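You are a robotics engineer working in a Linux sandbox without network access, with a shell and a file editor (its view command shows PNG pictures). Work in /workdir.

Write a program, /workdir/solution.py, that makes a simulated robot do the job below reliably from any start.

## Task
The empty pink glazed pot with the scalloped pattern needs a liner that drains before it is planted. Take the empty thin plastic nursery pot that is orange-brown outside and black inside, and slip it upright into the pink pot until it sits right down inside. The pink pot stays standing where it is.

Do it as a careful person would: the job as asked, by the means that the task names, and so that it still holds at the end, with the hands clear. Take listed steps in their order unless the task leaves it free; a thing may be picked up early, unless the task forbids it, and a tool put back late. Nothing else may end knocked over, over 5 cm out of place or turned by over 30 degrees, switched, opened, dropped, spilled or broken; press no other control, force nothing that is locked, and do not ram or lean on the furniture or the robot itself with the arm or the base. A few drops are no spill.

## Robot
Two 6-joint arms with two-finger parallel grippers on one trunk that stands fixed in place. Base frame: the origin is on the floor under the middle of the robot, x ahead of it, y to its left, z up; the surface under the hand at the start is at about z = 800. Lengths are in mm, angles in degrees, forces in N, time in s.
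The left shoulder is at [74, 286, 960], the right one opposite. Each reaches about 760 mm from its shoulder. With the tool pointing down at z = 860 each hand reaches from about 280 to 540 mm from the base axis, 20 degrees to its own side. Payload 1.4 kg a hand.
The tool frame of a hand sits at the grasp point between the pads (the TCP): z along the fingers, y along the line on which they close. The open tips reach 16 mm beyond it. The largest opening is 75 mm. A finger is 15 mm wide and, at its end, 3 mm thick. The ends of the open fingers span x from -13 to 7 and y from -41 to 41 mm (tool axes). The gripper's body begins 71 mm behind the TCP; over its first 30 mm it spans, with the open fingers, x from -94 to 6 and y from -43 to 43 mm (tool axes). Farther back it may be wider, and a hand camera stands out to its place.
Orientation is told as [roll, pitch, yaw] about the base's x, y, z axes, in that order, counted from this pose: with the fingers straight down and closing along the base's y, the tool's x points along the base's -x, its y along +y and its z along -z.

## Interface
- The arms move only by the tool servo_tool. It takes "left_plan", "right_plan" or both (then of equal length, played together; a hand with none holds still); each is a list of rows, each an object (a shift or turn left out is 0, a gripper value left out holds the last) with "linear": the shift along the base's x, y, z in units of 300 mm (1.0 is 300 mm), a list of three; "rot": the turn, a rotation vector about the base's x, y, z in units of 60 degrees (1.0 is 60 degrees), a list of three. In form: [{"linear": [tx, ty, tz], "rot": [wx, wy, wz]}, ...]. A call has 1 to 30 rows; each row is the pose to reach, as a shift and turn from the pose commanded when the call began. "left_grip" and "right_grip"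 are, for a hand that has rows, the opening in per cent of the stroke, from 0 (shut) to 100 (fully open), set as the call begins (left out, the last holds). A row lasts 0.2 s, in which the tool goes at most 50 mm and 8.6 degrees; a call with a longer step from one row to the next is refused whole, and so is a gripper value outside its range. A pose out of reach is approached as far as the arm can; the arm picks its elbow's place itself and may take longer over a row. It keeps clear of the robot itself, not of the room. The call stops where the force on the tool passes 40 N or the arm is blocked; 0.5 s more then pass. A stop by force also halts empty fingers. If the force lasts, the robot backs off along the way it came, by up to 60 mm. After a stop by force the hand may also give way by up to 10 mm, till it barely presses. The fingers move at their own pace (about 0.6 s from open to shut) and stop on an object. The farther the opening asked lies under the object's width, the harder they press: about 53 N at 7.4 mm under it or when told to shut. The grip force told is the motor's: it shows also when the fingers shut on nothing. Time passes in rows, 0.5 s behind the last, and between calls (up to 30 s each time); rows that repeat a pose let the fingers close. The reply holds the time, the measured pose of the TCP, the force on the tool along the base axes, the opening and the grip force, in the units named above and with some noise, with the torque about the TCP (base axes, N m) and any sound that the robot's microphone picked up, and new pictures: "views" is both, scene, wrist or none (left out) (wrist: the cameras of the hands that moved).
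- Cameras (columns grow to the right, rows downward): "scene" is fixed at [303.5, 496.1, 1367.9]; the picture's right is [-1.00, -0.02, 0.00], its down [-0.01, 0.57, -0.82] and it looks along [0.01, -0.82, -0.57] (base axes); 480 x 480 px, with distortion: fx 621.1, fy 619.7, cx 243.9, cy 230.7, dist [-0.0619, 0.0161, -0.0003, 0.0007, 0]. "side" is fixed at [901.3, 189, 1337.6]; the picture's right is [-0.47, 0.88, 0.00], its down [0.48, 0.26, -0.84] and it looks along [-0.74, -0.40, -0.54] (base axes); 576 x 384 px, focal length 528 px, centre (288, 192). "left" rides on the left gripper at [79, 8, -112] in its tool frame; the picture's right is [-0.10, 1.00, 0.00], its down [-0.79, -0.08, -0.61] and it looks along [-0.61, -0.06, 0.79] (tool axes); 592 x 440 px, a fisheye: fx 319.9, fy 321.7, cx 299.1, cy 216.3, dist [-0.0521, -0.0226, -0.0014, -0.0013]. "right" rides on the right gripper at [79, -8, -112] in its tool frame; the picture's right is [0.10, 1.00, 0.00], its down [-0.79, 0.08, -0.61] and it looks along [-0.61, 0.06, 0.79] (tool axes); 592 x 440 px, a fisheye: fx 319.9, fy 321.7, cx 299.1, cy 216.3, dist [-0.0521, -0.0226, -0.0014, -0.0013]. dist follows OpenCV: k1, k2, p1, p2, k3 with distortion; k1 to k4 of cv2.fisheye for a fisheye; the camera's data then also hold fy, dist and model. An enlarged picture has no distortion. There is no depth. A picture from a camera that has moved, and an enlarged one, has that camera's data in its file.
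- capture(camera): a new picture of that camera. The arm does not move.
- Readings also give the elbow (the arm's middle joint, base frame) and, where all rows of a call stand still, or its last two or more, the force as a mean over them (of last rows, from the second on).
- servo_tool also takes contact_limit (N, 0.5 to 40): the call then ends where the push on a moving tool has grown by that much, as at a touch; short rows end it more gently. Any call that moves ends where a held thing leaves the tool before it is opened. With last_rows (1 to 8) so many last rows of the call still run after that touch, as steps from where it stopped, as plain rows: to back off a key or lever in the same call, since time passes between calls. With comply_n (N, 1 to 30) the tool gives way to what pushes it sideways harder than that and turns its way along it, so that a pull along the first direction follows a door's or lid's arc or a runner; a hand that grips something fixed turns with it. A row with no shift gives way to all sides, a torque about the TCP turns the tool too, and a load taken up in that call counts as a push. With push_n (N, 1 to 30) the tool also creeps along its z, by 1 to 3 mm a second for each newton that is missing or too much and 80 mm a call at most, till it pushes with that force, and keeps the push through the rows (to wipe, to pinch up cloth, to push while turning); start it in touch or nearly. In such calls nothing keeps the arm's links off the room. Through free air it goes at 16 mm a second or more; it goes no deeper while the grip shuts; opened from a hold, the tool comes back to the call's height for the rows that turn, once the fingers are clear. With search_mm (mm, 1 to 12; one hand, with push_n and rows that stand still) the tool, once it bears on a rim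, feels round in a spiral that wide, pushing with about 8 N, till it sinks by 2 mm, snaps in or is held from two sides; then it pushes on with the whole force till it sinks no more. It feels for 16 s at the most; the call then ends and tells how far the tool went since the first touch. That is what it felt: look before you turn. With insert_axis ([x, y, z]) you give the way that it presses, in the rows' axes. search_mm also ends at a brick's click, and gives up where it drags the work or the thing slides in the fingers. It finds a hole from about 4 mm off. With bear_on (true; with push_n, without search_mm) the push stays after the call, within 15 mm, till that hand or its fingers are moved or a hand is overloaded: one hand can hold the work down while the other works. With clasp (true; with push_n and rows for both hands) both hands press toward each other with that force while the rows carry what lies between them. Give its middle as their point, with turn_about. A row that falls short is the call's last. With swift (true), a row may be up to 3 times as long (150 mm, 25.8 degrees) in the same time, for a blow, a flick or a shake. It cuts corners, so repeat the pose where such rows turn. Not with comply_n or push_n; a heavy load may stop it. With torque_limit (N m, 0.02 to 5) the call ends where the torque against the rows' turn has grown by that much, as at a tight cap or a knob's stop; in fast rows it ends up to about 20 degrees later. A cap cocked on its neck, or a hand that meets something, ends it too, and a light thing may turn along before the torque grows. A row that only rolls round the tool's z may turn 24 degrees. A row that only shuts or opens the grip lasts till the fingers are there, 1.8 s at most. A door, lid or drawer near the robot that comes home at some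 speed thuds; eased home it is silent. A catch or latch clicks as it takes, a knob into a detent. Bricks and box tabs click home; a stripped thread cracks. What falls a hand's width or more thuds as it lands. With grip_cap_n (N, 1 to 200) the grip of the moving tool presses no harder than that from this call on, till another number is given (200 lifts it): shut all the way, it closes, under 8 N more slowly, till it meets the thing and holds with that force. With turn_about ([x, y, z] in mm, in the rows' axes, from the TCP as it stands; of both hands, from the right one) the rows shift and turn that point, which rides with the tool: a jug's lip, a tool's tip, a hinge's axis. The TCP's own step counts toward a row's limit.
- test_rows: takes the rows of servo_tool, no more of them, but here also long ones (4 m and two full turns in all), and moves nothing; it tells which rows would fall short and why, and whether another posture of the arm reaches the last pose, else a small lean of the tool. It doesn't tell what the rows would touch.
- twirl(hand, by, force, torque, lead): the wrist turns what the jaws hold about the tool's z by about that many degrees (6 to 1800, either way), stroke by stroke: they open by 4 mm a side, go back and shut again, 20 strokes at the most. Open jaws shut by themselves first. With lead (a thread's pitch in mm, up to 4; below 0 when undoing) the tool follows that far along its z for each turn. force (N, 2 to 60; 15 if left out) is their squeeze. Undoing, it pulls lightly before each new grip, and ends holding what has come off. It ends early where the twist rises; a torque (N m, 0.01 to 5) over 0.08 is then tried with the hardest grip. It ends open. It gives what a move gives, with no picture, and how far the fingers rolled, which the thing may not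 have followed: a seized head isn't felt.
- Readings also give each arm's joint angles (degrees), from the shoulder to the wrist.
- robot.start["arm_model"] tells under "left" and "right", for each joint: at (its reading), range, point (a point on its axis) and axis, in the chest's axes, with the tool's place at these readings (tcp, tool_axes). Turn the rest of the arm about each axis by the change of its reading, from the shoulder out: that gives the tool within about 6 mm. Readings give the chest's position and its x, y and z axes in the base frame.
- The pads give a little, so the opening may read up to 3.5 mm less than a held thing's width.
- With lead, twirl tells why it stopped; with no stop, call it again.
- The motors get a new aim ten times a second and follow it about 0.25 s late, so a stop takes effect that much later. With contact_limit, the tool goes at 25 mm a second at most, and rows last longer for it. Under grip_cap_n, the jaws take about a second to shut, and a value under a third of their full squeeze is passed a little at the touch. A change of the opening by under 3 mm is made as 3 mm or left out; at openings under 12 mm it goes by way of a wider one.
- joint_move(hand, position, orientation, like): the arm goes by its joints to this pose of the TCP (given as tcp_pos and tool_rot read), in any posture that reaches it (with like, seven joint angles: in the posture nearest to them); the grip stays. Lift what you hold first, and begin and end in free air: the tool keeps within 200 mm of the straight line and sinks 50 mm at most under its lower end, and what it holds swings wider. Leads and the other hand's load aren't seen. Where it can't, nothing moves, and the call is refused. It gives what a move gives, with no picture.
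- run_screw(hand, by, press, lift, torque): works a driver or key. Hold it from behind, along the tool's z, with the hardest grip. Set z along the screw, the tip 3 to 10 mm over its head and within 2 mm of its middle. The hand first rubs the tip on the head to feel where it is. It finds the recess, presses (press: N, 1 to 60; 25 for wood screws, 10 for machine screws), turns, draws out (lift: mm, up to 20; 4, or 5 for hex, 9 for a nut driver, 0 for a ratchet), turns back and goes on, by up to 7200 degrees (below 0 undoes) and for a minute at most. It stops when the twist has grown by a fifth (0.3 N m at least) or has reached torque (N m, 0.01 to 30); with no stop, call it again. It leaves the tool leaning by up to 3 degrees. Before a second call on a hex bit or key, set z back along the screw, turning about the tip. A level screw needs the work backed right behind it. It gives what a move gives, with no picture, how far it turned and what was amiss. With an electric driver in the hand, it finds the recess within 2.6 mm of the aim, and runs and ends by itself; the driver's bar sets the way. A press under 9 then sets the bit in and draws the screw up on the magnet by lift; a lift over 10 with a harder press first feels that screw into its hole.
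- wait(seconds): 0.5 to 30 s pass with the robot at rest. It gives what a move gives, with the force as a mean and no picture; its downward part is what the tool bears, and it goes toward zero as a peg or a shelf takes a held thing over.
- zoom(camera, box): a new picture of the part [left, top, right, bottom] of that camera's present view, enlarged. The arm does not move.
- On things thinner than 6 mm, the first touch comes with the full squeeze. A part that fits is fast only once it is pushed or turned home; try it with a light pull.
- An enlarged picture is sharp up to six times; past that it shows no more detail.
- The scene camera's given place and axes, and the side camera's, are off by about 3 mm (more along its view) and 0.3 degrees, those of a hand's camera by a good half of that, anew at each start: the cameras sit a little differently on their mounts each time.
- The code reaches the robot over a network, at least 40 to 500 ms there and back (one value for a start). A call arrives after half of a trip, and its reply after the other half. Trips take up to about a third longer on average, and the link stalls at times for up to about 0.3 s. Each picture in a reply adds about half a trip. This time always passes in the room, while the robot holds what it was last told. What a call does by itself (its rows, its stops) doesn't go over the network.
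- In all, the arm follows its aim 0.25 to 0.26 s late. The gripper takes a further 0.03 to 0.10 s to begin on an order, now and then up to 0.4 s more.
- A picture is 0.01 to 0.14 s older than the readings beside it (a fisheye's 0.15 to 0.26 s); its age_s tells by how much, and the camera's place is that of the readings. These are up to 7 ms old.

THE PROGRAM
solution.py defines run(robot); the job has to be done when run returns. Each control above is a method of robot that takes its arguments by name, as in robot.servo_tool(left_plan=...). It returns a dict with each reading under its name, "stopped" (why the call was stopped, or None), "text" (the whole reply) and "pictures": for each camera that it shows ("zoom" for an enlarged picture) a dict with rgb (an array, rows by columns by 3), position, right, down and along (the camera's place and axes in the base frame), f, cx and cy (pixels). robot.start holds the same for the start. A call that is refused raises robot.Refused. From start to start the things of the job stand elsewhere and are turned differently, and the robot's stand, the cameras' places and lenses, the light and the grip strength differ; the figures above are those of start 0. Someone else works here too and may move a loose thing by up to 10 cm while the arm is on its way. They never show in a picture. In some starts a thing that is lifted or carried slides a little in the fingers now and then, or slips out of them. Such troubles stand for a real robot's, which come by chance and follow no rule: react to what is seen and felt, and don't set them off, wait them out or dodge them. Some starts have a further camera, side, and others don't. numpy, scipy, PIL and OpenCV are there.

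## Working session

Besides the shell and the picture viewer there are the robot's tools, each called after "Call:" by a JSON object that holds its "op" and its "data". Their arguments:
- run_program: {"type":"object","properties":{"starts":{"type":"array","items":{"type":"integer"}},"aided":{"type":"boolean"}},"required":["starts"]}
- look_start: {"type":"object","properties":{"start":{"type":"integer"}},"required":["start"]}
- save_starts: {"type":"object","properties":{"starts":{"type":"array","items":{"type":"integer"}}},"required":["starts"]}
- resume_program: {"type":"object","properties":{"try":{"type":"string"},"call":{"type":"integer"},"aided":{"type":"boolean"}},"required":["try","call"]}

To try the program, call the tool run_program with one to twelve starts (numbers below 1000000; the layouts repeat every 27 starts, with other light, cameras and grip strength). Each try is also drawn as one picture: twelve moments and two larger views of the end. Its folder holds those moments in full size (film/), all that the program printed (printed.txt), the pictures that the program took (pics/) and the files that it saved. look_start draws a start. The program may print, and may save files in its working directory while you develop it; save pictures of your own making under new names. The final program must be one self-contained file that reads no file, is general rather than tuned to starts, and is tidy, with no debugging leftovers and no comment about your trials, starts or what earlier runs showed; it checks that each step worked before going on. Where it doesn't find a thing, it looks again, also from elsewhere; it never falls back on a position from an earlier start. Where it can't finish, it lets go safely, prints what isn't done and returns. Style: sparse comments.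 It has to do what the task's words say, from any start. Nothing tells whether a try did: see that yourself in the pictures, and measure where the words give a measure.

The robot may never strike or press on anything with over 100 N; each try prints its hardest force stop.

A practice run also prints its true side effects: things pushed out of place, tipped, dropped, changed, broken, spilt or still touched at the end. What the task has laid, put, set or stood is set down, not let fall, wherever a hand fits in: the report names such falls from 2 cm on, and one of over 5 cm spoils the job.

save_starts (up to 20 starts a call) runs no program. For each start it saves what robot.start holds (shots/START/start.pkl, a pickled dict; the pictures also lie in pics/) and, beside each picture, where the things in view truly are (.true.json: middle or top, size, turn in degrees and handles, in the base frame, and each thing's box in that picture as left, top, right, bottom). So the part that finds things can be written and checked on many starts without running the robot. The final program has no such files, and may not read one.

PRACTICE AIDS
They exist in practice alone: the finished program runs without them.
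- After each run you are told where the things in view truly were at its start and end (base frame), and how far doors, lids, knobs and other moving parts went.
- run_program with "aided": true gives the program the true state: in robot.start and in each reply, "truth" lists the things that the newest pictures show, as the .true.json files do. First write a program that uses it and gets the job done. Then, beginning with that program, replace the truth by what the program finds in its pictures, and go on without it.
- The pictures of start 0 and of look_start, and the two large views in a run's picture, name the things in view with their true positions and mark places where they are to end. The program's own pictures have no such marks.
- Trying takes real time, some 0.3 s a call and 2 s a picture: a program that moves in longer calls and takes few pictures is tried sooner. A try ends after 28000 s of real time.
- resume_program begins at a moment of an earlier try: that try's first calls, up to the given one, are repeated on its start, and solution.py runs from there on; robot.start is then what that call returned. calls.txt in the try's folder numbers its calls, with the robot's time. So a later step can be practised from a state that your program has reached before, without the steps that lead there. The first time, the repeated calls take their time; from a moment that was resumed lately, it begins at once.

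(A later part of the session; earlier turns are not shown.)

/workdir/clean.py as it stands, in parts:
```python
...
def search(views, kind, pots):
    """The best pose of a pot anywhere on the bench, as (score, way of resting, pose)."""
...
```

```bash
cd /workdir && cat > summ.py <<'E'
import sys,glob,re,numpy as np
for d in sorted(glob.glob(f'runs/{sys.argv[1]}_*'),key=lambda s:int(s.split('start')[1])):
    L=open(d+'/dev.txt').read().split('\n')
    pin=[l[6:30] for l in L if l.startswith('PINCH')]
    held=[(float(l.split()[2]),np.array(l.split('axis [')[1].split(']')[0].split(),float)) for l in L if 'held depth' in l]
    w=[float(re.search(r' w (\S+)',l).group(1)) for l in L if ' w ' in l]
    es=[np.array(l.split(' e [')[1].split(']')[0].split(),float) for l in L if ' e [' in l]
    tr=[l for l in L if '| true' in l]
    z=[eval(l.split('| true ')[1].split(' t')[0])[2] for l in tr if 'check_hold' in l]
    F=[np.linalg.norm(eval(l.split(' F ')[1].split(' w ')[0])) for l in L if ' F [' in l]
    txt=set(l.split(' w ')[1].split(' ',2)[2] for l in L if ' w ' in l and len(l.split(' w ')[1].split())>2)
    print(d[5:],pin,'dep %.0f..%.0f'%(min(h[0] for h in held),max(h[0] for h in held)) if held else '','ax %.0f'%max(np.linalg.norm(h[1]-held[0][1]) for h in held) if held else '','w %.1f'%min(w),'e %.1f'%max(np.linalg.norm(e) for e in es) if es else '','rel',z[-1:] ,'F %.0f'%max(F),txt or '')
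E
python3 summ.py 006
```

```text
006_start11 ['right lean 40 side 1.0 ['] dep 16..17 ax 2 w 7.6 e 2.3 rel [877.0] F 12 
006_start14 ['left lean 30 side -1.0 ['] dep 19..19 ax 1 w 7.7 e 2.2 rel [879.0] F 7 
006_start16 ['left lean 30 side 1.0 [-'] dep 14..16 ax 6 w 7.4 e 1.9 rel [873.0] F 10 
006_start17 ['right lean 30 side -1.0 '] dep 18..18 ax 0 w 7.6 e 2.6 rel [876.0] F 9 
006_start18 ['left lean 30 side -1.0 ['] dep 18..19 ax 2 w 6.2 e 1.8 rel [878.0] F 10 
006_start19 ['left lean 30 side -1.0 ['] dep 17..18 ax 1 w 7.9 e 1.2 rel [877.0] F 7 
006_start20 ['left lean 30 side 1.0 [-'] dep 18..18 ax 0 w 6.6 e 2.8 rel [877.0] F 8 
006_start21 ['right lean 35 side 1.0 ['] dep 18..18 ax 1 w 7.7 e 1.3 rel [878.0] F 8 
006_start22 ['left lean 30 side -1.0 ['] dep 7..20 ax 29 w 7.2 e 3.2 rel [869.0] F 8 
006_start23 ['left lean 30 side -1.0 ['] dep 10..18 ax 25 w 6.3 e 2.4 rel [872.0] F 7 
006_start24 ['right lean 30 side 1.0 ['] dep 17..18 ax 1 w 7.8 e 1.5 rel [876.0] F 7 
006_start25 ['left lean 30 side 1.0 [-'] dep 19..20 ax 1 w 6.3 e 3.9 rel [879.0] F 9 
```

```bash
cd /workdir && cut -c1-200 runs/006_start22/dev.txt | sed 's/check_hold<_c free//; s/check_liner_stays<pick_up//' | tail -n +12;  cut -c1-200 runs/006_start23/dev.txt | sed 's/check_hold<_c free//; s/check_liner_stays<pick_up//' | tail -n +12
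```

```text
 23.7  stands seen {'liner': 'le'} L [ 414.3 -127.7  859.5] t0 P [435.3 179.1] | true [416.0, -123.0, 859.0] t0 [438.0, 183.0] e [ 1.  -0.7  0.5]
     #17 l n5 [375.6, -136.2, 914.8] F [-2.8, 3.3, 0.0] w 8.2 55.0 
 26.5  seen {'liner': 'le'} L [ 414.9 -129.9  861. ] t2 P [435.3 179.1] | true [417.0, -125.0, 861.0] t2 [438.0, 183.0] e [ 0.6 -1.  -0. ]
        held depth 19.7 axis [-29.6   4.2 -48.9] E [-10.2  -6.7   2.1   0.2  -2.7  -1.1]
     #19 l n5 [374.9, -135.9, 946.4] F [-3.2, 5.0, -2.3] w 7.6 55.0 
 29.0  seen {'pink': 'scrisi', 'liner': 'scrilesi'} L [ 393.7 -137.3  868.8] t19 P [434.7 178.7] | true [396.0, -133.0, 869.0] t19 [438.0, 183.0] e [ 1.  -0.  -0.2]
        held depth 9.5 axis [-26.5  24.2 -44.7] E [-10.2  -6.8   2.   -0.2  -2.9  -0.9]
     #24 l n11 [376.1, 1.1, 949.4] F [-0.1, -0.5, -0.8] w 7.4 54.4 
 34.5  seen {'pink': 'sclesi', 'liner': 'scrilesi'} L [403.1  20.7 884.1] t6 P [434.6 179.7] | true [406.0, 25.0, 885.0] t6 [438.0, 183.0] e [ 0.4 -0.9 -0.9]
        held depth 8.3 axis [-22.3  28.5 -44.4] E [-12.3 -10.    5.   -0.5  -3.3   0.9]
     #29 l n9 [373.7, -9.3, 1062.6] F [-3.4, 5.3, -4.1] w 7.4 55.1 
 39.5  seen {'pink': 'scrisi', 'liner': 'sclesi'} L [ 402.8   13.6 1001.6] t1 P [434.3 178.9] | true [404.0, 17.0, 1001.0] t1 [438.0, 183.0] e [2.5 0.7 0.6]
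        held depth 8.4 axis [-22.4  28.8 -44.2] E [-12.  -10.8   6.   -0.5  -3.5   0.8]
     #34 l n14 [416.8, 134.8, 1051.9] F [2.0, -3.4, 1.9] w 7.4 55.1 
     #35 l n3 [418.0, 141.1, 1053.4] F [2.4, -3.9, 1.8] w 7.4 54.4 
 47.0  seen {'pink': 'scrilesi', 'liner': 'scrilesi'} L [433.4 176.5 994.7] t1 P [434.1 178.3] | true [436.0, 181.0, 995.0] t1 [438.0, 183.0] e [ 1.2  0.3 -0.3]
        held depth 8.0 axis [-22.4  29.  -44.1] E [-11.4 -11.9   7.7  -0.2  -3.6   0.7]
     #40 l n8 [417.8, 141.3, 1008.8] F [2.6, -4.4, 1.3] w 7.3 55.2 
     #41 l n2 [417.6, 143.9, 1006.7] F [1.9, -2.3, 1.3] w 7.3 54.8 
 53.1  seen {'pink': 'scrilesi', 'liner': 'scrilesi'} L [436.1 176.8 947.1] t2 P [433.9 177.6] | true [439.0, 182.0, 947.0] t2 [438.0, 183.0] e [1.2 0.3 0.1]
        held depth 7.8 axis [-20.1  29.9 -44.5] E [-11.4 -12.    7.8  -0.3  -3.6   0.7]
     #46 l n7 [416.9, 142.0, 969.7] F [-0.4, -0.4, 1.2] w 7.3 54.6 
     #47 l n3 [418.5, 141.6, 963.2] F [-0.3, 0.4, 2.1] w 7.3 55.4 
 59.2  seen {'pink': 'scrilesi', 'liner': 'scrilesi'} L [434.9 177.6 903.9] t0 P [433.5 176.2] | true [439.0, 184.0, 904.0] t0 [438.0, 183.0] e [ 0.4  0.4 -0.1]
        held depth 7.5 axis [-20.1  30.  -44.5] E [-10.9 -11.1   8.   -0.4  -3.7   0.7]
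     #52 l n6 [418.1, 140.2, 939.5] F [0.1, -0.1, 1.9] w 7.2 54.9 
     #53 l n3 [416.8, 140.3, 929.5] F [-1.3, 0.3, 1.6] w 7.2 55.0 
     #54 l n2 [416.6, 140.1, 929.4] F [1.5, 0.4, 2.3] w 7.2 54.8 
 66.5  seen {'pink': 'scrilesi', 'liner': 'scrilesi'} L [437.4 174.3 869.5] t3 P [433.6 176.4] | true [441.0, 181.0, 869.0] t3 [438.0, 183.0] e [ 0.8 -0.   0.5]
        held depth 7.0 axis [-17.5  30.7 -45.1] E [-11.1 -10.9   7.7  -0.3  -3.8   0.7]
     #59 l n5 [419.1, 145.6, 932.0] F [-1.4, 0.4, 1.4] w 28.0 0.0 
     #60 l n6 [418.8, 146.0, 970.5] F [0.4, 0.3, -2.0] w 28.2 0.1 
     #61 l n5 [389.5, 132.4, 1007.9] F [1.1, 0.5, -1.4] w 28.2 0.1 
 74.9 find_pots<do free seen {'pink': 'scrilesi', 'liner': 'scrilesi'} L [438.9 173.7 867.8] t0 P [433.6 176.6] | true [442.0, 180.0, 867.0] t0 [437.0, 183.0] e [0.3 0.1 0.8]
cpu 6.214001479
     #16 l n2 [320.7, -53.6, 926.3] F [-1.1, 0.2, 1.2] w 38.1 0.0 
 19.0  stands seen {'liner': 'le'} L [364.9 -19.3 859.4] t0 P [384.3 156.7] | true [366.0, -20.0, 859.0] t0 [385.0, 155.0] e [-0.4 -1.1  0.4]
     #18 l n5 [320.9, -53.6, 925.9] F [-1.2, 0.7, 1.0] w 7.8 60.2 
 21.2  seen {'liner': 'le'} L [362.5 -17.7 859.9] t1 P [384.3 156.7] | true [364.0, -18.0, 860.0] t1 [385.0, 155.0] e [-0.8 -1.4 -0.1]
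        held depth 18.1 axis [-28.    4.7 -49.8] E [ 0.9  6.  -8.1  1.4  1.6  1.7]
     #20 l n5 [319.5, -52.3, 945.5] F [-0.1, 0.5, -2.8] w 7.5 59.7 
 23.1  seen {'pink': 'scsi', 'liner': 'scrilesi'} L [360.3 -14.8 878.9] t1 P [383.3 156.4] | true [362.0, -15.0, 879.0] t1 [385.0, 155.0] e [ 0.1 -1.2 -0.1]
        held depth 18.0 axis [-28.    4.8 -49.8] E [ 1.1  6.5 -8.5  1.4  1.7  1.7]
     #25 l n3 [327.0, -33.0, 955.9] F [1.6, -4.4, 0.0] w 6.9 59.7 
 25.4  seen {'pink': 'scsi', 'liner': 'scrilesi'} L [346.8 -15.1 869.5] t24 P [383.5 157.3] | true [348.0, -16.0, 870.0] t24 [385.0, 155.0] e [ 0.4 -1.4 -0.5]
        held depth 11.8 axis [-22.2  27.3 -45.2] E [ 0.8  6.  -8.   1.6  2.   1.5]
     #30 l n10 [286.5, -67.7, 1073.2] F [-0.7, 5.8, -3.8] w 6.3 60.5 
 29.1  seen {'pink': 'scrisi', 'liner': 'sclesi'} L [329.6 -32.5 998.9] t1 P [383.7 157. ] | true [331.0, -32.0, 999.0] t1 [385.0, 155.0] e [-0.1 -2.4 -0.1]
        held depth 10.5 axis [-22.4  28.2 -44.6] E [ 2.3  4.1 -9.3  1.6  1.1  1.3]
     #35 l n16 [353.2, 99.5, 1066.8] F [1.0, -3.8, 0.9] w 6.3 59.8 
     #36 l n3 [354.7, 105.7, 1069.5] F [0.3, -3.4, 1.5] w 6.3 60.2 
 35.3  seen {'pink': 'scrilesi', 'liner': 'sclesi'} L [379.2 153.5 998.8] t1 P [383.5 156. ] | true [381.0, 153.0, 998.0] t1 [385.0, 155.0] e [-0.3 -0.5  0.8]
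        held depth 10.8 axis [-22.3  28.2 -44.6] E [ 0.4  2.4 -6.   0.6  1.3  1.7]
     #41 l n8 [357.9, 105.4, 1023.4] F [1.1, -2.8, 1.2] w 6.3 60.3 
     #42 l n3 [356.5, 107.7, 1014.6] F [1.8, -3.3, 1.9] w 6.3 59.8 
 39.8  seen {'pink': 'scrilesi', 'liner': 'scrilesi'} L [381.8 157.2 944.3] t1 P [383.  155.4] | true [384.0, 157.0, 944.0] t1 [385.0, 155.0] e [-0.2 -0.2  0.3]
        held depth 10.8 axis [-22.4  28.3 -44.5] E [ 0.9  3.6 -6.4  0.5  1.2  1.7]
     #47 l n7 [357.1, 106.4, 982.2] F [0.0, -1.6, 1.4] w 6.3 60.0 
     #48 l n3 [357.4, 105.9, 973.9] F [0.7, -0.2, 1.6] w 6.3 60.0 
 44.0  seen {'pink': 'scrilesi', 'liner': 'scrilesi'} L [383.7 155.5 903.8] t0 P [382.8 154.7] | true [386.0, 156.0, 904.0] t0 [385.0, 155.0] e [-0.1 -0.2 -0.2]
        held depth 10.8 axis [-22.5  28.2 -44.5] E [ 1.4  4.2 -6.1  0.4  1.3  1.7]
     #53 l n6 [355.8, 104.2, 951.9] F [0.3, 0.1, 1.6] w 6.3 59.6 
     #54 l n3 [357.3, 103.9, 945.5] F [0.0, 0.1, 1.7] w 6.3 60.1 
     #55 l n2 [357.0, 104.4, 942.5] F [0.0, 0.2, 2.4] w 6.3 60.1 
 49.1  seen {'pink': 'scrilesi', 'liner': 'scrilesi'} L [383.6 154.1 872.3] t0 P [382.8 154.6] | true [386.0, 154.0, 872.0] t0 [385.0, 155.0] e [-0.3  0.6  0.3]
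        held depth 10.6 axis [-22.5  28.2 -44.5] E [ 1.4  4.4 -5.9  0.4  1.2  1.7]
     #60 l n5 [359.6, 107.3, 945.2] F [0.1, 0.1, 1.8] w 28.2 0.1 
     #61 l n6 [358.8, 108.4, 982.3] F [0.3, 0.5, -1.5] w 28.2 0.1 
     #62 l n6 [328.0, 99.9, 1020.7] F [1.1, 0.6, -2.4] w 28.2 0.2 
 55.6 find_pots<do free seen {'pink': 'scrilesi', 'liner': 'sclesi'} L [383.7 153.5 867.5] t0 P [382.6 154.6] | true [386.0, 153.0, 867.0] t0 [385.0, 155.0] e [0.1 0.9 0.5]
cpu 6.787075099
```

View /workdir/runs/006_start22/film.png

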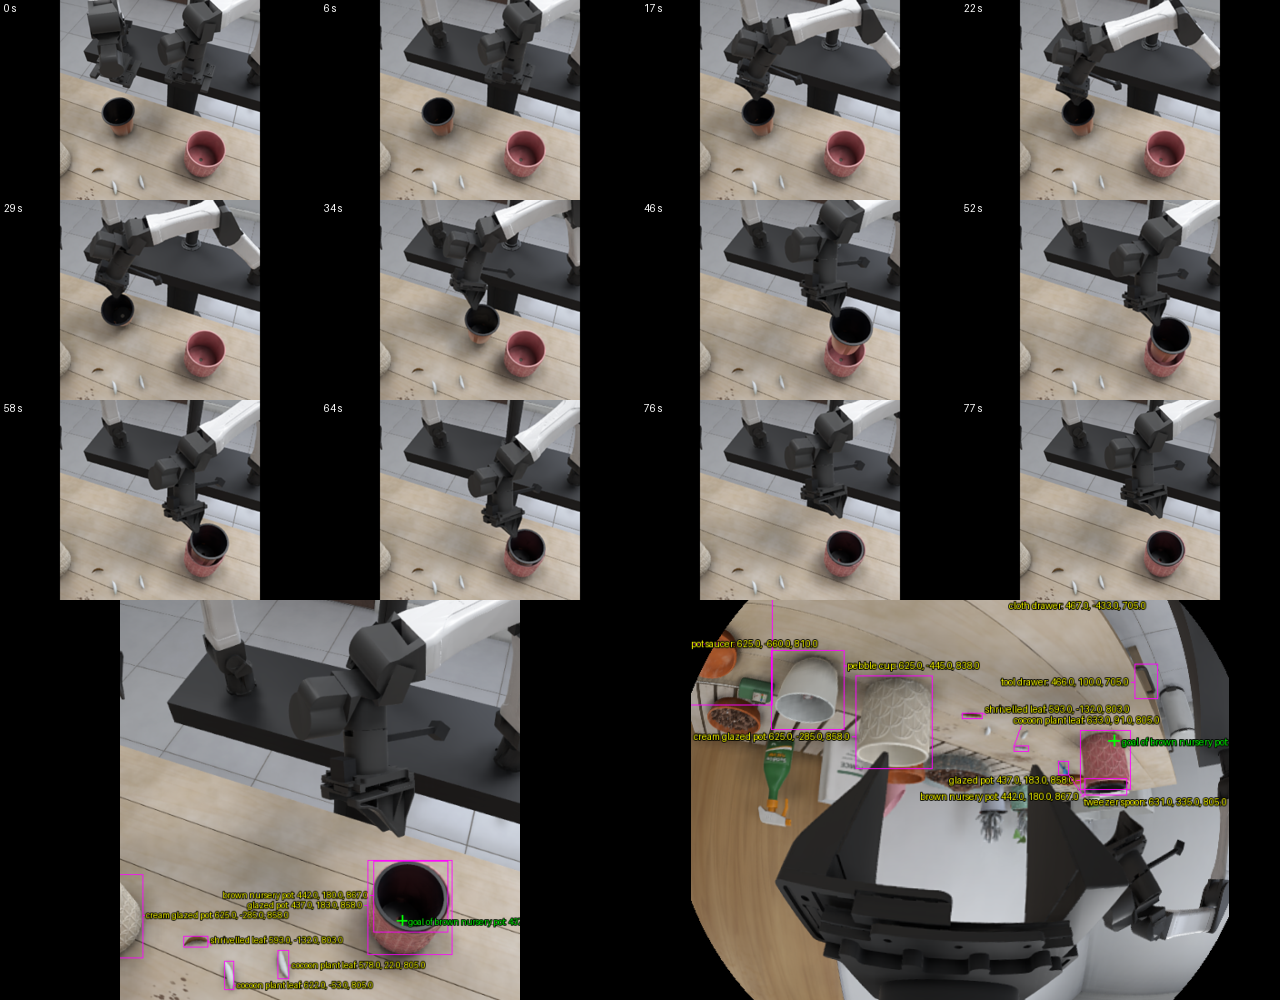

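Call:
{"op": "run_program", "data": {"starts": [1001,2002,3003,4004,5005,6006,7007,8008,9009,10010,11011,12012], "aided": true}}

```text
start 1001: the program ran to its end; ended at 63 s after 78 calls; force stops 0; side effects: none; picture: runs/007_start1001/film.png
truly, at the start (base frame, mm): brown nursery pot middle [379.0, -129.0, 859.0], turned -129.0 degrees; pink pot top [424.0, 52.0, 808.0], turned 93.0 degrees; glazed pot middle [424.0, 52.0, 858.0], turned 93.0 degrees; shrivelled leaf middle [593.0, -182.0, 803.0], turned -55.0 degrees; tool drawer middle [466.0, 50.0, 705.0], slid to 0.0 (shut 0.0, open 320.0); cocoon plant leaf middle [578.0, -28.0, 805.0], turned 40.0 degrees; cocoon plant leaf middle [622.0, -103.0, 805.0], turned -140.0 degrees; cream glazed pot middle [625.0, -335.0, 858.0], turned -90.0 degrees; cocoon plant leaf middle [633.0, 41.0, 805.0], turned -70.0 degrees; sprung prong of the tweezer spoon middle [615.0, 261.0, 805.0], turned to -0.0 degrees (shut 0.0, open 15.0)
truly, at the end (base frame, mm): brown nursery pot middle [423.0, 51.0, 867.0], turned -114.0 degrees; pink pot top [423.0, 52.0, 808.0], turned 94.0 degrees; glazed pot middle [423.0, 52.0, 858.0], turned 94.0 degrees; cocoon plant leaf middle [578.0, -28.0, 805.0], turned 40.0 degrees; tool drawer middle [466.0, 50.0, 705.0], slid to 0.0 (shut 0.0, open 320.0); cocoon plant leaf middle [633.0, 41.0, 805.0], turned -70.0 degrees; cocoon plant leaf middle [622.0, -103.0, 805.0], turned -140.0 degrees; cloth drawer middle [467.0, -483.0, 705.0], slid to 0.0 (shut 0.0, open 320.0); cream glazed pot middle [625.0, -335.0, 858.0], turned -90.0 degrees; pebble cup middle [625.0, -495.0, 838.0], turned -90.0 degrees; shrivelled leaf middle [593.0, -182.0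, 803.0], turned -55.0 degrees; notebook middle [535.0, -90.0, 692.0], turned 0.0 degrees; sprung prong of the tweezer spoon middle [615.0, 261.0, 805.0], turned to -0.0 degrees (shut 0.0, open 15.0); tweezer spoon middle [631.0, 285.0, 805.0], turned 70.0 degrees
truly, parts that move: tool drawer slides from 0 (shut) to 320 (open) mm: 0 at the start, 0 to 0 on the way, 0 at the end; sprung prong of the tweezer spoon turns from 0 (shut) to 15 (open) degrees: -0 at the start, -0 to -0 on the way, -0 at the end; cloth drawer slides from 0 (shut) to 320 (open) mm: 0 at the start, 0 to 0 on the way, 0 at the end
Done: the nursery pot sits in the pink pot.

start 2002: the program ran to its end; ended at 57 s after 69 calls; force stops 0; side effects: none; picture: runs/007_start2002/film.png
truly, at the start (base frame, mm): brown nursery pot middle [444.0, -60.0, 859.0], turned 58.0 degrees; pink pot top [513.0, 189.0, 808.0], turned -12.0 degrees; glazed pot middle [513.0, 189.0, 858.0], turned -12.0 degrees; tool drawer middle [466.0, 150.0, 705.0], slid to 0.0 (shut 0.0, open 320.0); cocoon plant leaf middle [578.0, 72.0, 805.0], turned 40.0 degrees; cloth drawer middle [467.0, -383.0, 705.0], slid to 0.0 (shut 0.0, open 320.0); cocoon plant leaf middle [633.0, 141.0, 805.0], turned -70.0 degrees; pebble cup middle [625.0, -395.0, 838.0], turned -90.0 degrees; cocoon plant leaf middle [622.0, -3.0, 805.0], turned -140.0 degrees; sprung prong of the tweezer spoon middle [615.0, 361.0, 805.0], turned to -0.0 degrees (shut 0.0, open 15.0); pot saucer middle [625.0, -610.0, 810.0], turned -90.0 degrees; shrivelled leaf middle [593.0, -82.0, 803.0], turned -55.0 degrees; cream glazed pot middle [625.0, -235.0, 858.0], turned -90.0 degrees
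truly, at the end (base frame, mm): brown nursery pot middle [513.0, 189.0, 867.0], turned 96.0 degrees; pink pot top [513.0, 189.0, 808.0], turned -12.0 degrees; glazed pot middle [513.0, 189.0, 858.0], turned -12.0 degrees; cocoon plant leaf middle [633.0, 141.0, 805.0], turned -70.0 degrees; sprung prong of the tweezer spoon middle [615.0, 361.0, 805.0], turned to -0.0 degrees (shut 0.0, open 15.0); cocoon plant leaf middle [578.0, 72.0, 805.0], turned 40.0 degrees; tweezer spoon middle [631.0, 385.0, 805.0], turned 70.0 degrees; tool drawer middle [466.0, 150.0, 705.0], slid to 0.0 (shut 0.0, open 320.0); cocoon plant leaf middle [622.0, -3.0, 805.0], turned -140.0 degrees; pebble cup middle [625.0, -395.0, 838.0], turned -90.0 degrees; cloth drawer middle [467.0, -383.0, 705.0], slid to 0.0 (shut 0.0, open 320.0); shrivelled leaf middle [593.0, -82.0, 803.0], turned -55.0 degrees; cream glazed pot middle [625.0, -235.0, 858.0], turned -90.0 degrees; fertiliser saucer middle [675.0, 540.0, 809.0], turned -90.0 degrees; pot saucer middle [625.0, -610.0, 810.0], turned -90.0 degrees; oval glass dish middle [878.0, 149.0, 826.0], turned -110.0 degrees
truly, parts that move: tool drawer slides from 0 (shut) to 320 (open) mm: 0 at the start, 0 to 0 on the way, 0 at the end; cloth drawer slides from 0 (shut) to 320 (open) mm: 0 at the start, 0 to 0 on the way, 0 at the end; sprung prong of the tweezer spoon turns from 0 (shut) to 15 (open) degrees: -0 at the start, -0 to -0 on the way, -0 at the end; dial turns from 0 (shut) to 355 (open) degrees: 0 at the start, 0 to 0 on the way, 0 at the end
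Done: the nursery pot sits in the pink pot.

start 3003: the program ran to its end; ended at 66 s after 70 calls; force stops 0; side effects: none; picture: runs/007_start3003/film.png
truly, at the start (base frame, mm): brown nursery pot middle [483.0, -98.0, 859.0], turned -53.0 degrees; pink pot top [520.0, 187.0, 808.0], turned 134.0 degrees; glazed pot middle [520.0, 187.0, 858.0], turned 134.0 degrees; tool drawer middle [516.0, 50.0, 705.0], slid to 0.0 (shut 0.0, open 320.0); shrivelled leaf middle [643.0, -182.0, 803.0], turned -55.0 degrees; cocoon plant leaf middle [628.0, -28.0, 805.0], turned 40.0 degrees; cocoon plant leaf middle [672.0, -103.0, 805.0], turned -140.0 degrees; sprung prong of the tweezer spoon middle [665.0, 261.0, 805.0], turned to -0.0 degrees (shut 0.0, open 15.0); cream glazed pot middle [675.0, -335.0, 858.0], turned -90.0 degrees; cocoon plant leaf middle [683.0, 41.0, 805.0], turned -70.0 degrees
truly, at the end (base frame, mm): brown nursery pot middle [521.0, 190.0, 867.0], turned -47.0 degrees; pink pot top [519.0, 188.0, 808.0], turned 133.0 degrees; glazed pot middle [519.0, 188.0, 858.0], turned 133.0 degrees; sprung prong of the tweezer spoon middle [665.0, 261.0, 805.0], turned to -0.0 degrees (shut 0.0, open 15.0); tweezer spoon middle [681.0, 285.0, 805.0], turned 70.0 degrees; cocoon plant leaf middle [683.0, 41.0, 805.0], turned -70.0 degrees; tool drawer middle [516.0, 50.0, 705.0], slid to 0.0 (shut 0.0, open 320.0); cocoon plant leaf middle [628.0, -28.0, 805.0], turned 40.0 degrees; fertiliser saucer middle [725.0, 440.0, 809.0], turned -90.0 degrees; cloth drawer middle [517.0, -483.0, 705.0], slid to 0.0 (shut 0.0, open 320.0); cream glazed pot middle [675.0, -335.0, 858.0], turned -90.0 degrees; pebble cup middle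 [675.0, -495.0, 838.0], turned -90.0 degrees; lid middle [700.0, 605.0, 894.0], turned -90.0 degrees; cocoon plant leaf middle [672.0, -103.0, 805.0], turned -140.0 degrees; fertiliser jar middle [700.0, 605.0, 849.0], turned -90.0 degrees
truly, parts that move: tool drawer slides from 0 (shut) to 320 (open) mm: 0 at the start, 0 to 0 on the way, 0 at the end; sprung prong of the tweezer spoon turns from 0 (shut) to 15 (open) degrees: -0 at the start, -0 to -0 on the way, -0 at the end; cloth drawer slides from 0 (shut) to 320 (open) mm: 0 at the start, 0 to 0 on the way, 0 at the end; label drawer slides from 0 (shut) to 320 (open) mm: 0 at the start, 0 to 0 on the way, 0 at the end
Done: the nursery pot sits in the pink pot.

start 4004: the program ran to its end; ended at 78 s after 70 calls; force stops 0; side effects: none; picture: runs/007_start4004/film.png
truly, at the start (base frame, mm): brown nursery pot middle [454.0, -67.0, 859.0], turned -53.0 degrees; pink pot top [460.0, 212.0, 808.0], turned -106.0 degrees; glazed pot middle [460.0, 212.0, 858.0], turned -106.0 degrees; tool drawer middle [516.0, 100.0, 705.0], slid to 0.0 (shut 0.0, open 320.0); shrivelled leaf middle [643.0, -132.0, 803.0], turned -55.0 degrees; cocoon plant leaf middle [628.0, 22.0, 805.0], turned 40.0 degrees; cream glazed pot middle [675.0, -285.0, 858.0], turned -90.0 degrees; cocoon plant leaf middle [672.0, -53.0, 805.0], turned -140.0 degrees; cocoon plant leaf middle [683.0, 91.0, 805.0], turned -70.0 degrees; sprung prong of the tweezer spoon middle [665.0, 311.0, 805.0], turned to -0.0 degrees (shut 0.0, open 15.0)
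truly, at the end (base frame, mm): brown nursery pot middle [458.0, 214.0, 867.0], turned -19.0 degrees; glazed pot middle [458.0, 214.0, 858.0], turned -108.0 degrees; sprung prong of the tweezer spoon middle [665.0, 311.0, 805.0], turned to -0.0 degrees (shut 0.0, open 15.0); tweezer spoon middle [681.0, 335.0, 805.0], turned 70.0 degrees; tool drawer middle [516.0, 100.0, 705.0], slid to 0.0 (shut 0.0, open 320.0); cocoon plant leaf middle [683.0, 91.0, 805.0], turned -70.0 degrees; cloth drawer middle [517.0, -433.0, 705.0], slid to 0.0 (shut 0.0, open 320.0); cocoon plant leaf middle [628.0, 22.0, 805.0], turned 40.0 degrees; pebble cup middle [675.0, -445.0, 838.0], turned -90.0 degrees; cream glazed pot middle [675.0, -285.0, 858.0], turned -90.0 degrees; fertiliser saucer middle [725.0, 490.0, 809.0], turned -90.0 degrees; cocoon plant leaf middle [672.0, -53.0, 805.0], turned -140.0 degrees
truly, parts that move: tool drawer slides from 0 (shut) to 320 (open) mm: 0 at the start, 0 to 0 on the way, 0 at the end; sprung prong of the tweezer spoon turns from 0 (shut) to 15 (open) degrees: -0 at the start, -0 to -0 on the way, -0 at the end; cloth drawer slides from 0 (shut) to 320 (open) mm: 0 at the start, 0 to 0 on the way, 0 at the end; label drawer slides from 0 (shut) to 320 (open) mm: 0 at the start, 0 to 0 on the way, 0 at the end
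Done: the nursery pot sits in the pink pot.

start 5005: the program ran to its end; ended at 82 s after 65 calls; force stops 0; side effects: none; picture: runs/007_start5005/film.png
truly, at the start (base frame, mm): brown nursery pot middle [449.0, -55.0, 859.0], turned 174.0 degrees; pink pot top [460.0, 219.0, 808.0], turned -103.0 degrees; glazed pot middle [460.0, 219.0, 858.0], turned -103.0 degrees; tool drawer middle [516.0, 100.0, 705.0], slid to 0.0 (shut 0.0, open 320.0); cloth drawer middle [517.0, -433.0, 705.0], slid to 0.0 (shut 0.0, open 320.0); cocoon plant leaf middle [628.0, 22.0, 805.0], turned 40.0 degrees; pebble cup middle [675.0, -445.0, 838.0], turned -90.0 degrees; cocoon plant leaf middle [683.0, 91.0, 805.0], turned -70.0 degrees
truly, at the end (base frame, mm): brown nursery pot middle [460.0, 219.0, 867.0], turned -152.0 degrees; pink pot top [460.0, 219.0, 808.0], turned -103.0 degrees; glazed pot middle [460.0, 219.0, 858.0], turned -103.0 degrees; sprung prong of the tweezer spoon middle [665.0, 311.0, 805.0], turned to -0.0 degrees (shut 0.0, open 15.0); tweezer spoon middle [681.0, 335.0, 805.0], turned 70.0 degrees; tool drawer middle [516.0, 100.0, 705.0], slid to 0.0 (shut 0.0, open 320.0); cocoon plant leaf middle [683.0, 91.0, 805.0], turned -70.0 degrees; cocoon plant leaf middle [628.0, 22.0, 805.0], turned 40.0 degrees; cloth drawer middle [517.0, -433.0, 705.0], slid to 0.0 (shut 0.0, open 320.0); pebble cup middle [675.0, -445.0, 838.0], turned -90.0 degrees; fertiliser saucer middle [725.0, 490.0, 809.0], turned -90.0 degrees; cream glazed pot middle [675.0, -285.0, 858.0], turned -90.0 degrees
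truly, parts that move: tool drawer slides from 0 (shut) to 320 (open) mm: 0 at the start, 0 to 0 on the way, 0 at the end; cloth drawer slides from 0 (shut) to 320 (open) mm: 0 at the start, 0 to 0 on the way, 0 at the end; sprung prong of the tweezer spoon turns from 0 (shut) to 15 (open) degrees: -0 at the start, -0 to -0 on the way, -0 at the end; label drawer slides from 0 (shut) to 320 (open) mm: 0 at the start, 0 to 0 on the way, 0 at the end
Done: the nursery pot sits in the pink pot.

start 6006: the program ran to its end; ended at 69 s after 72 calls; force stops 0; side effects: none; picture: runs/007_start6006/film.png
truly, at the start (base frame, mm): brown nursery pot middle [418.0, -117.0, 859.0], turned 56.0 degrees; pink pot top [413.0, 93.0, 808.0], turned -81.0 degrees; glazed pot middle [413.0, 93.0, 858.0], turned -81.0 degrees; tool drawer middle [516.0, 50.0, 705.0], slid to 0.0 (shut 0.0, open 320.0); cocoon plant leaf middle [628.0, -28.0, 805.0], turned 40.0 degrees; shrivelled leaf middle [643.0, -182.0, 803.0], turned -55.0 degrees
truly, at the end (base frame, mm): brown nursery pot middle [413.0, 94.0, 867.0], turned 82.0 degrees; glazed pot middle [413.0, 93.0, 858.0], turned -81.0 degrees; tool drawer middle [516.0, 50.0, 705.0], slid to 0.0 (shut 0.0, open 320.0); sprung prong of the tweezer spoon middle [665.0, 261.0, 805.0], turned to -0.0 degrees (shut 0.0, open 15.0); cocoon plant leaf middle [628.0, -28.0, 805.0], turned 40.0 degrees; cocoon plant leaf middle [683.0, 41.0, 805.0], turned -70.0 degrees; cloth drawer middle [517.0, -483.0, 705.0], slid to 0.0 (shut 0.0, open 320.0); tweezer spoon middle [681.0, 285.0, 805.0], turned 70.0 degrees; pebble cup middle [675.0, -495.0, 838.0], turned -90.0 degrees; cream glazed pot middle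 [675.0, -335.0, 858.0], turned -90.0 degrees; cocoon plant leaf middle [672.0, -103.0, 805.0], turned -140.0 degrees
truly, parts that move: tool drawer slides from 0 (shut) to 320 (open) mm: 0 at the start, 0 to 0 on the way, 0 at the end; cloth drawer slides from 0 (shut) to 320 (open) mm: 0 at the start, 0 to 0 on the way, 0 at the end; sprung prong of the tweezer spoon turns from 0 (shut) to 15 (open) degrees: -0 at the start, -0 to -0 on the way, -0 at the end
Done: the nursery pot sits in the pink pot.

start 7007: the program ran to its end; ended at 56 s after 64 calls; force stops 0; side effects: none; picture: runs/007_start7007/film.png
truly, at the start (base frame, mm): brown nursery pot middle [454.0, -15.0, 859.0], turned -37.0 degrees; glazed pot middle [460.0, 179.0, 858.0], turned -156.0 degrees; tool drawer middle [466.0, 100.0, 705.0], slid to 0.0 (shut 0.0, open 320.0); cocoon plant leaf middle [578.0, 22.0, 805.0], turned 40.0 degrees; shrivelled leaf middle [593.0, -132.0, 803.0], turned -55.0 degrees; cocoon plant leaf middle [633.0, 91.0, 805.0], turned -70.0 degrees; sprung prong of the tweezer spoon middle [615.0, 311.0, 805.0], turned to -0.0 degrees (shut 0.0, open 15.0); cocoon plant leaf middle [622.0, -53.0, 805.0], turned -140.0 degrees; tweezer spoon middle [631.0, 335.0, 805.0], turned 70.0 degrees; cream glazed pot middle [625.0, -285.0, 858.0], turned -90.0 degrees
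truly, at the end (base frame, mm): brown nursery pot middle [456.0, 177.0, 867.0], turned -6.0 degrees; glazed pot middle [457.0, 177.0, 858.0], turned -152.0 degrees; cocoon plant leaf middle [578.0, 22.0, 805.0], turned 40.0 degrees; cocoon plant leaf middle [633.0, 91.0, 805.0], turned -70.0 degrees; tool drawer middle [466.0, 100.0, 705.0], slid to 0.0 (shut 0.0, open 320.0); sprung prong of the tweezer spoon middle [615.0, 311.0, 805.0], turned to -0.0 degrees (shut 0.0, open 15.0); cocoon plant leaf middle [622.0, -53.0, 805.0], turned -140.0 degrees; pebble cup middle [625.0, -445.0, 838.0], turned -90.0 degrees; cloth drawer middle [467.0, -433.0, 705.0], slid to 0.0 (shut 0.0, open 320.0); tweezer spoon middle [631.0, 335.0, 805.0], turned 70.0 degrees; cream glazed pot middle [625.0, -285.0, 858.0], turned -90.0 degrees; shrivelled leaf middle [593.0, -132.0, 803.0], turned -55.0 degrees; pot saucer middle [625.0, -660.0, 810.0], turned -90.0 degrees
truly, parts that move: tool drawer slides from 0 (shut) to 320 (open) mm: 0 at the start, 0 to 0 on the way, 0 at the end; sprung prong of the tweezer spoon turns from 0 (shut) to 15 (open) degrees: -0 at the start, -0 to -0 on the way, -0 at the end; cloth drawer slides from 0 (shut) to 320 (open) mm: 0 at the start, 0 to 0 on the way, 0 at the end; dial turns from 0 (shut) to 355 (open) degrees: 0 at the start, 0 to 0 on the way, 0 at the end
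Done: the nursery pot sits in the pink pot.

start 8008: the program ran to its end; ended at 56 s after 65 calls; force stops 0; side effects: none; picture: runs/007_start8008/film.png
truly, at the start (base frame, mm): brown nursery pot middle [410.0, -119.0, 859.0], turned -167.0 degrees; pink pot top [345.0, 146.0, 808.0], turned -121.0 degrees; glazed pot middle [345.0, 146.0, 858.0], turned -121.0 degrees; shrivelled leaf middle [543.0, -132.0, 803.0], turned -55.0 degrees; tool drawer middle [416.0, 100.0, 705.0], slid to 0.0 (shut 0.0, open 320.0); cocoon plant leaf middle [528.0, 22.0, 805.0], turned 40.0 degrees; cocoon plant leaf middle [572.0, -53.0, 805.0], turned -140.0 degrees; cream glazed pot middle [575.0, -285.0, 858.0], turned -90.0 degrees; cocoon plant leaf middle [583.0, 91.0, 805.0], turned -70.0 degrees; sprung prong of the tweezer spoon middle [565.0, 311.0, 805.0], turned to -0.0 degrees (shut 0.0, open 15.0); cloth drawer middle [417.0, -433.0, 705.0], slid to 0.0 (shut 0.0, open 320.0); pebble cup middle [575.0, -445.0, 838.0], turned -90.0 degrees
truly, at the end (base frame, mm): brown nursery pot middle [347.0, 145.0, 867.0], turned -140.0 degrees; pink pot top [345.0, 146.0, 808.0], turned -121.0 degrees; glazed pot middle [345.0, 146.0, 858.0], turned -121.0 degrees; pebble cup middle [575.0, -445.0, 838.0], turned -90.0 degrees; sprung prong of the tweezer spoon middle [565.0, 311.0, 805.0], turned to -0.0 degrees (shut 0.0, open 15.0); tool drawer middle [416.0, 100.0, 705.0], slid to 0.0 (shut 0.0, open 320.0); cocoon plant leaf middle [528.0, 22.0, 805.0], turned 40.0 degrees; cloth drawer middle [417.0, -433.0, 705.0], slid to 0.0 (shut 0.0, open 320.0); cream glazed pot middle [575.0, -285.0, 858.0], turned -90.0 degrees; cocoon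 plant leaf middle [583.0, 91.0, 805.0], turned -70.0 degrees; tweezer spoon middle [581.0, 335.0, 805.0], turned 70.0 degrees; pot saucer middle [575.0, -660.0, 810.0], turned -90.0 degrees; cocoon plant leaf middle [572.0, -53.0, 805.0], turned -140.0 degrees; moisture meter middle [675.0, -618.0, 813.0], turned -90.0 degrees; shrivelled leaf middle [543.0, -132.0, 803.0], turned -55.0 degrees
truly, parts that move: tool drawer slides from 0 (shut) to 320 (open) mm: 0 at the start, 0 to 0 on the way, 0 at the end; sprung prong of the tweezer spoon turns from 0 (shut) to 15 (open) degrees: -0 at the start, -0 to -0 on the way, -0 at the end; cloth drawer slides from 0 (shut) to 320 (open) mm: 0 at the start, 0 to 0 on the way, 0 at the end
Done: the nursery pot sits in the pink pot.

start 9009: the program ran to its end; ended at 75 s after 68 calls; force stops 0; side effects: none; picture: runs/007_start9009/film.png
truly, at the start (base frame, mm): brown nursery pot middle [411.0, -48.0, 859.0], turned 120.0 degrees; pink pot top [518.0, 160.0, 808.0], turned -110.0 degrees; glazed pot middle [518.0, 160.0, 858.0], turned -110.0 degrees; tool drawer middle [466.0, 100.0, 705.0], slid to 0.0 (shut 0.0, open 320.0); shrivelled leaf middle [593.0, -132.0, 803.0], turned -55.0 degrees; cocoon plant leaf middle [578.0, 22.0, 805.0], turned 40.0 degrees; cream glazed pot middle [625.0, -285.0, 858.0], turned -90.0 degrees; cocoon plant leaf middle [622.0, -53.0, 805.0], turned -140.0 degrees; cocoon plant leaf middle [633.0, 91.0, 805.0], turned -70.0 degrees
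truly, at the end (base frame, mm): brown nursery pot middle [517.0, 157.0, 867.0], turned 144.0 degrees; pink pot top [516.0, 155.0, 808.0], turned -109.0 degrees; glazed pot middle [516.0, 155.0, 858.0], turned -109.0 degrees; cocoon plant leaf middle [578.0, 22.0, 805.0], turned 40.0 degrees; cocoon plant leaf middle [633.0, 91.0, 805.0], turned -70.0 degrees; tool drawer middle [466.0, 100.0, 705.0], slid to 0.0 (shut 0.0, open 320.0); cocoon plant leaf middle [622.0, -53.0, 805.0], turned -140.0 degrees; sprung prong of the tweezer spoon middle [615.0, 311.0, 805.0], turned to -0.0 degrees (shut 0.0, open 15.0); tweezer spoon middle [631.0, 335.0, 805.0], turned 70.0 degrees; shrivelled leaf middle [593.0, -132.0, 803.0], turned -55.0 degrees; pebble cup middle [625.0, -445.0, 838.0], turned -90.0 degrees; cloth drawer middle [467.0, -433.0, 705.0], slid to 0.0 (shut 0.0, open 320.0); cream glazed pot middle [625.0, -285.0, 858.0], turned -90.0 degrees; pot saucer middle [625.0, -660.0, 810.0], turned -90.0 degrees; oval glass dish middle [878.0, 99.0, 826.0], turned -110.0 degrees
truly, parts that move: tool drawer slides from 0 (shut) to 320 (open) mm: 0 at the start, 0 to 0 on the way, 0 at the end; cloth drawer slides from 0 (shut) to 320 (open) mm: 0 at the start, 0 to 0 on the way, 0 at the end; sprung prong of the tweezer spoon turns from 0 (shut) to 15 (open) degrees: -0 at the start, -0 to -0 on the way, -0 at the end
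Done: the nursery pot sits in the pink pot.

start 10010: the program ran to its end; ended at 79 s after 66 calls; force stops 0; side effects: none; picture: runs/007_start10010/film.png
truly, at the start (base frame, mm): brown nursery pot middle [393.0, -76.0, 859.0], turned 90.0 degrees; pink pot top [511.0, 217.0, 808.0], turned 158.0 degrees; glazed pot middle [511.0, 217.0, 858.0], turned 158.0 degrees; tool drawer middle [466.0, 150.0, 705.0], slid to 0.0 (shut 0.0, open 320.0); cocoon plant leaf middle [578.0, 72.0, 805.0], turned 40.0 degrees; cloth drawer middle [467.0, -383.0, 705.0], slid to 0.0 (shut 0.0, open 320.0); cocoon plant leaf middle [633.0, 141.0, 805.0], turned -70.0 degrees; pebble cup middle [625.0, -395.0, 838.0], turned -90.0 degrees; cocoon plant leaf middle [622.0, -3.0, 805.0], turned -140.0 degrees; shrivelled leaf middle [593.0, -82.0, 803.0], turned -55.0 degrees; pot saucer middle [625.0, -610.0, 810.0], turned -90.0 degrees; sprung prong of the tweezer spoon middle [615.0, 361.0, 805.0], turned to -0.0 degrees (shut 0.0, open 15.0); cream glazed pot middle [625.0, -235.0, 858.0], turned -90.0 degrees
truly, at the end (base frame, mm): brown nursery pot middle [510.0, 219.0, 867.0], turned 130.0 degrees; glazed pot middle [511.0, 217.0, 858.0], turned 158.0 degrees; sprung prong of the tweezer spoon middle [615.0, 361.0, 805.0], turned to -0.0 degrees (shut 0.0, open 15.0); tweezer spoon middle [631.0, 385.0, 805.0], turned 70.0 degrees; cocoon plant leaf middle [633.0, 141.0, 805.0], turned -70.0 degrees; cocoon plant leaf middle [578.0, 72.0, 805.0], turned 40.0 degrees; tool drawer middle [466.0, 150.0, 705.0], slid to 0.0 (shut 0.0, open 320.0); pebble cup middle [625.0, -395.0, 838.0], turned -90.0 degrees; cloth drawer middle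 [467.0, -383.0, 705.0], slid to 0.0 (shut 0.0, open 320.0); fertiliser saucer middle [675.0, 540.0, 809.0], turned -90.0 degrees; cocoon plant leaf middle [622.0, -3.0, 805.0], turned -140.0 degrees; cream glazed pot middle [625.0, -235.0, 858.0], turned -90.0 degrees; pot saucer middle [625.0, -610.0, 810.0], turned -90.0 degrees; shrivelled leaf middle [593.0, -82.0, 803.0], turned -55.0 degrees
truly, parts that move: tool drawer slides from 0 (shut) to 320 (open) mm: 0 at the start, 0 to 0 on the way, 0 at the end; cloth drawer slides from 0 (shut) to 320 (open) mm: 0 at the start, 0 to 0 on the way, 0 at the end; sprung prong of the tweezer spoon turns from 0 (shut) to 15 (open) degrees: -0 at the start, -0 to -0 on the way, -0 at the end
Done: the nursery pot sits in the pink pot.

start 11011: the program ran to its end; ended at 49 s after 64 calls; force stops 0; side effects: none; picture: runs/007_start11011/film.png
truly, at the start (base frame, mm): brown nursery pot middle [416.0, -123.0, 859.0], turned 64.0 degrees; pink pot top [438.0, 183.0, 808.0], turned -35.0 degrees; glazed pot middle [438.0, 183.0, 858.0], turned -35.0 degrees; tool drawer middle [466.0, 100.0, 705.0], slid to 0.0 (shut 0.0, open 320.0); cocoon plant leaf middle [578.0, 22.0, 805.0], turned 40.0 degrees; cloth drawer middle [467.0, -433.0, 705.0], slid to 0.0 (shut 0.0, open 320.0); cocoon plant leaf middle [633.0, 91.0, 805.0], turned -70.0 degrees; pebble cup middle [625.0, -445.0, 838.0], turned -90.0 degrees; sprung prong of the tweezer spoon middle [615.0, 311.0, 805.0], turned to -0.0 degrees (shut 0.0, open 15.0); cocoon plant leaf middle [622.0, -53.0, 805.0], turned -140.0 degrees; shrivelled leaf middle [593.0, -132.0, 803.0], turned -55.0 degrees; cream glazed pot middle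 [625.0, -285.0, 858.0], turned -90.0 degrees; tweezer spoon middle [631.0, 335.0, 805.0], turned 70.0 degrees
truly, at the end (base frame, mm): brown nursery pot middle [437.0, 184.0, 867.0], turned 93.0 degrees; pink pot top [437.0, 185.0, 808.0], turned -38.0 degrees; glazed pot middle [437.0, 185.0, 858.0], turned -38.0 degrees; sprung prong of the tweezer spoon middle [615.0, 311.0, 805.0], turned to -0.0 degrees (shut 0.0, open 15.0); tweezer spoon middle [631.0, 335.0, 805.0], turned 70.0 degrees; cocoon plant leaf middle [633.0, 91.0, 805.0], turned -70.0 degrees; cocoon plant leaf middle [578.0, 22.0, 805.0], turned 40.0 degrees; tool drawer middle [466.0, 100.0, 705.0], slid to 0.0 (shut 0.0, open 320.0); pebble cup middle [625.0, -445.0, 838.0], turned -90.0 degrees; cloth drawer middle [467.0, -433.0, 705.0], slid to 0.0 (shut 0.0, open 320.0); cream glazed pot middle [625.0, -285.0, 858.0], turned -90.0 degrees; cocoon plant leaf middle [622.0, -53.0, 805.0], turned -140.0 degrees; fertiliser saucer middle [675.0, 490.0, 809.0], turned -90.0 degrees; pot saucer middle [625.0, -660.0, 810.0], turned -90.0 degrees
truly, parts that move: tool drawer slides from 0 (shut) to 320 (open) mm: 0 at the start, 0 to 0 on the way, 0 at the end; cloth drawer slides from 0 (shut) to 320 (open) mm: 0 at the start, 0 to 0 on the way, 0 at the end; sprung prong of the tweezer spoon turns from 0 (shut) to 15 (open) degrees: -0 at the start, -0 to -0 on the way, -0 at the end
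Done: the nursery pot sits in the pink pot.

start 12012: the program ran to its end; ended at 48 s after 61 calls; force stops 0; side effects: none; picture: runs/007_start12012/film.png
truly, at the start (base frame, mm): brown nursery pot middle [457.0, -150.0, 859.0], turned -99.0 degrees; glazed pot middle [415.0, 15.0, 858.0], turned 12.0 degrees; shrivelled leaf middle [593.0, -182.0, 803.0], turned -55.0 degrees; tool drawer middle [466.0, 50.0, 705.0], slid to 0.0 (shut 0.0, open 320.0); cream glazed pot middle [625.0, -335.0, 858.0], turned -90.0 degrees; cocoon plant leaf middle [578.0, -28.0, 805.0], turned 40.0 degrees; cocoon plant leaf middle [622.0, -103.0, 805.0], turned -140.0 degrees; cocoon plant leaf middle [633.0, 41.0, 805.0], turned -70.0 degrees; cloth drawer middle [467.0, -483.0, 705.0], slid to 0.0 (shut 0.0, open 320.0); pebble cup middle [625.0, -495.0, 838.0], turned -90.0 degrees; sprung prong of the tweezer spoon middle [615.0, 261.0, 805.0], turned to -0.0 degrees (shut 0.0, open 15.0)
truly, at the end (base frame, mm): brown nursery pot middle [414.0, 14.0, 867.0], turned -81.0 degrees; glazed pot middle [414.0, 15.0, 858.0], turned 12.0 degrees; cocoon plant leaf middle [578.0, -28.0, 805.0], turned 40.0 degrees; tool drawer middle [466.0, 50.0, 705.0], slid to 0.0 (shut 0.0, open 320.0); cocoon plant leaf middle [633.0, 41.0, 805.0], turned -70.0 degrees; cocoon plant leaf middle [622.0, -103.0, 805.0], turned -140.0 degrees; shrivelled leaf middle [593.0, -182.0, 803.0], turned -55.0 degrees; label drawer middle [467.0, 588.0, 705.0], slid to 0.0 (shut 0.0, open 320.0); lid middle [650.0, 605.0, 894.0], turned -90.0 degrees; sprung prong of the tweezer spoon middle [615.0, 261.0, 805.0], turned to -0.0 degrees (shut 0.0, open 15.0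); tweezer spoon middle [631.0, 285.0, 805.0], turned 70.0 degrees; fertiliser saucer middle [675.0, 440.0, 809.0], turned -90.0 degrees; fertiliser jar middle [650.0, 605.0, 849.0], turned -90.0 degrees
truly, parts that move: tool drawer slides from 0 (shut) to 320 (open) mm: 0 at the start, 0 to 0 on the way, 0 at the end; cloth drawer slides from 0 (shut) to 320 (open) mm: 0 at the start, 0 to 0 on the way, 0 at the end; sprung prong of the tweezer spoon turns from 0 (shut) to 15 (open) degrees: -0 at the start, -0 to -0 on the way, -0 at the end; label drawer slides from 0 (shut) to 320 (open) mm: 0 at the start, 0 to 0 on the way, 0 at the end
Done: the nursery pot sits in the pink pot.
```

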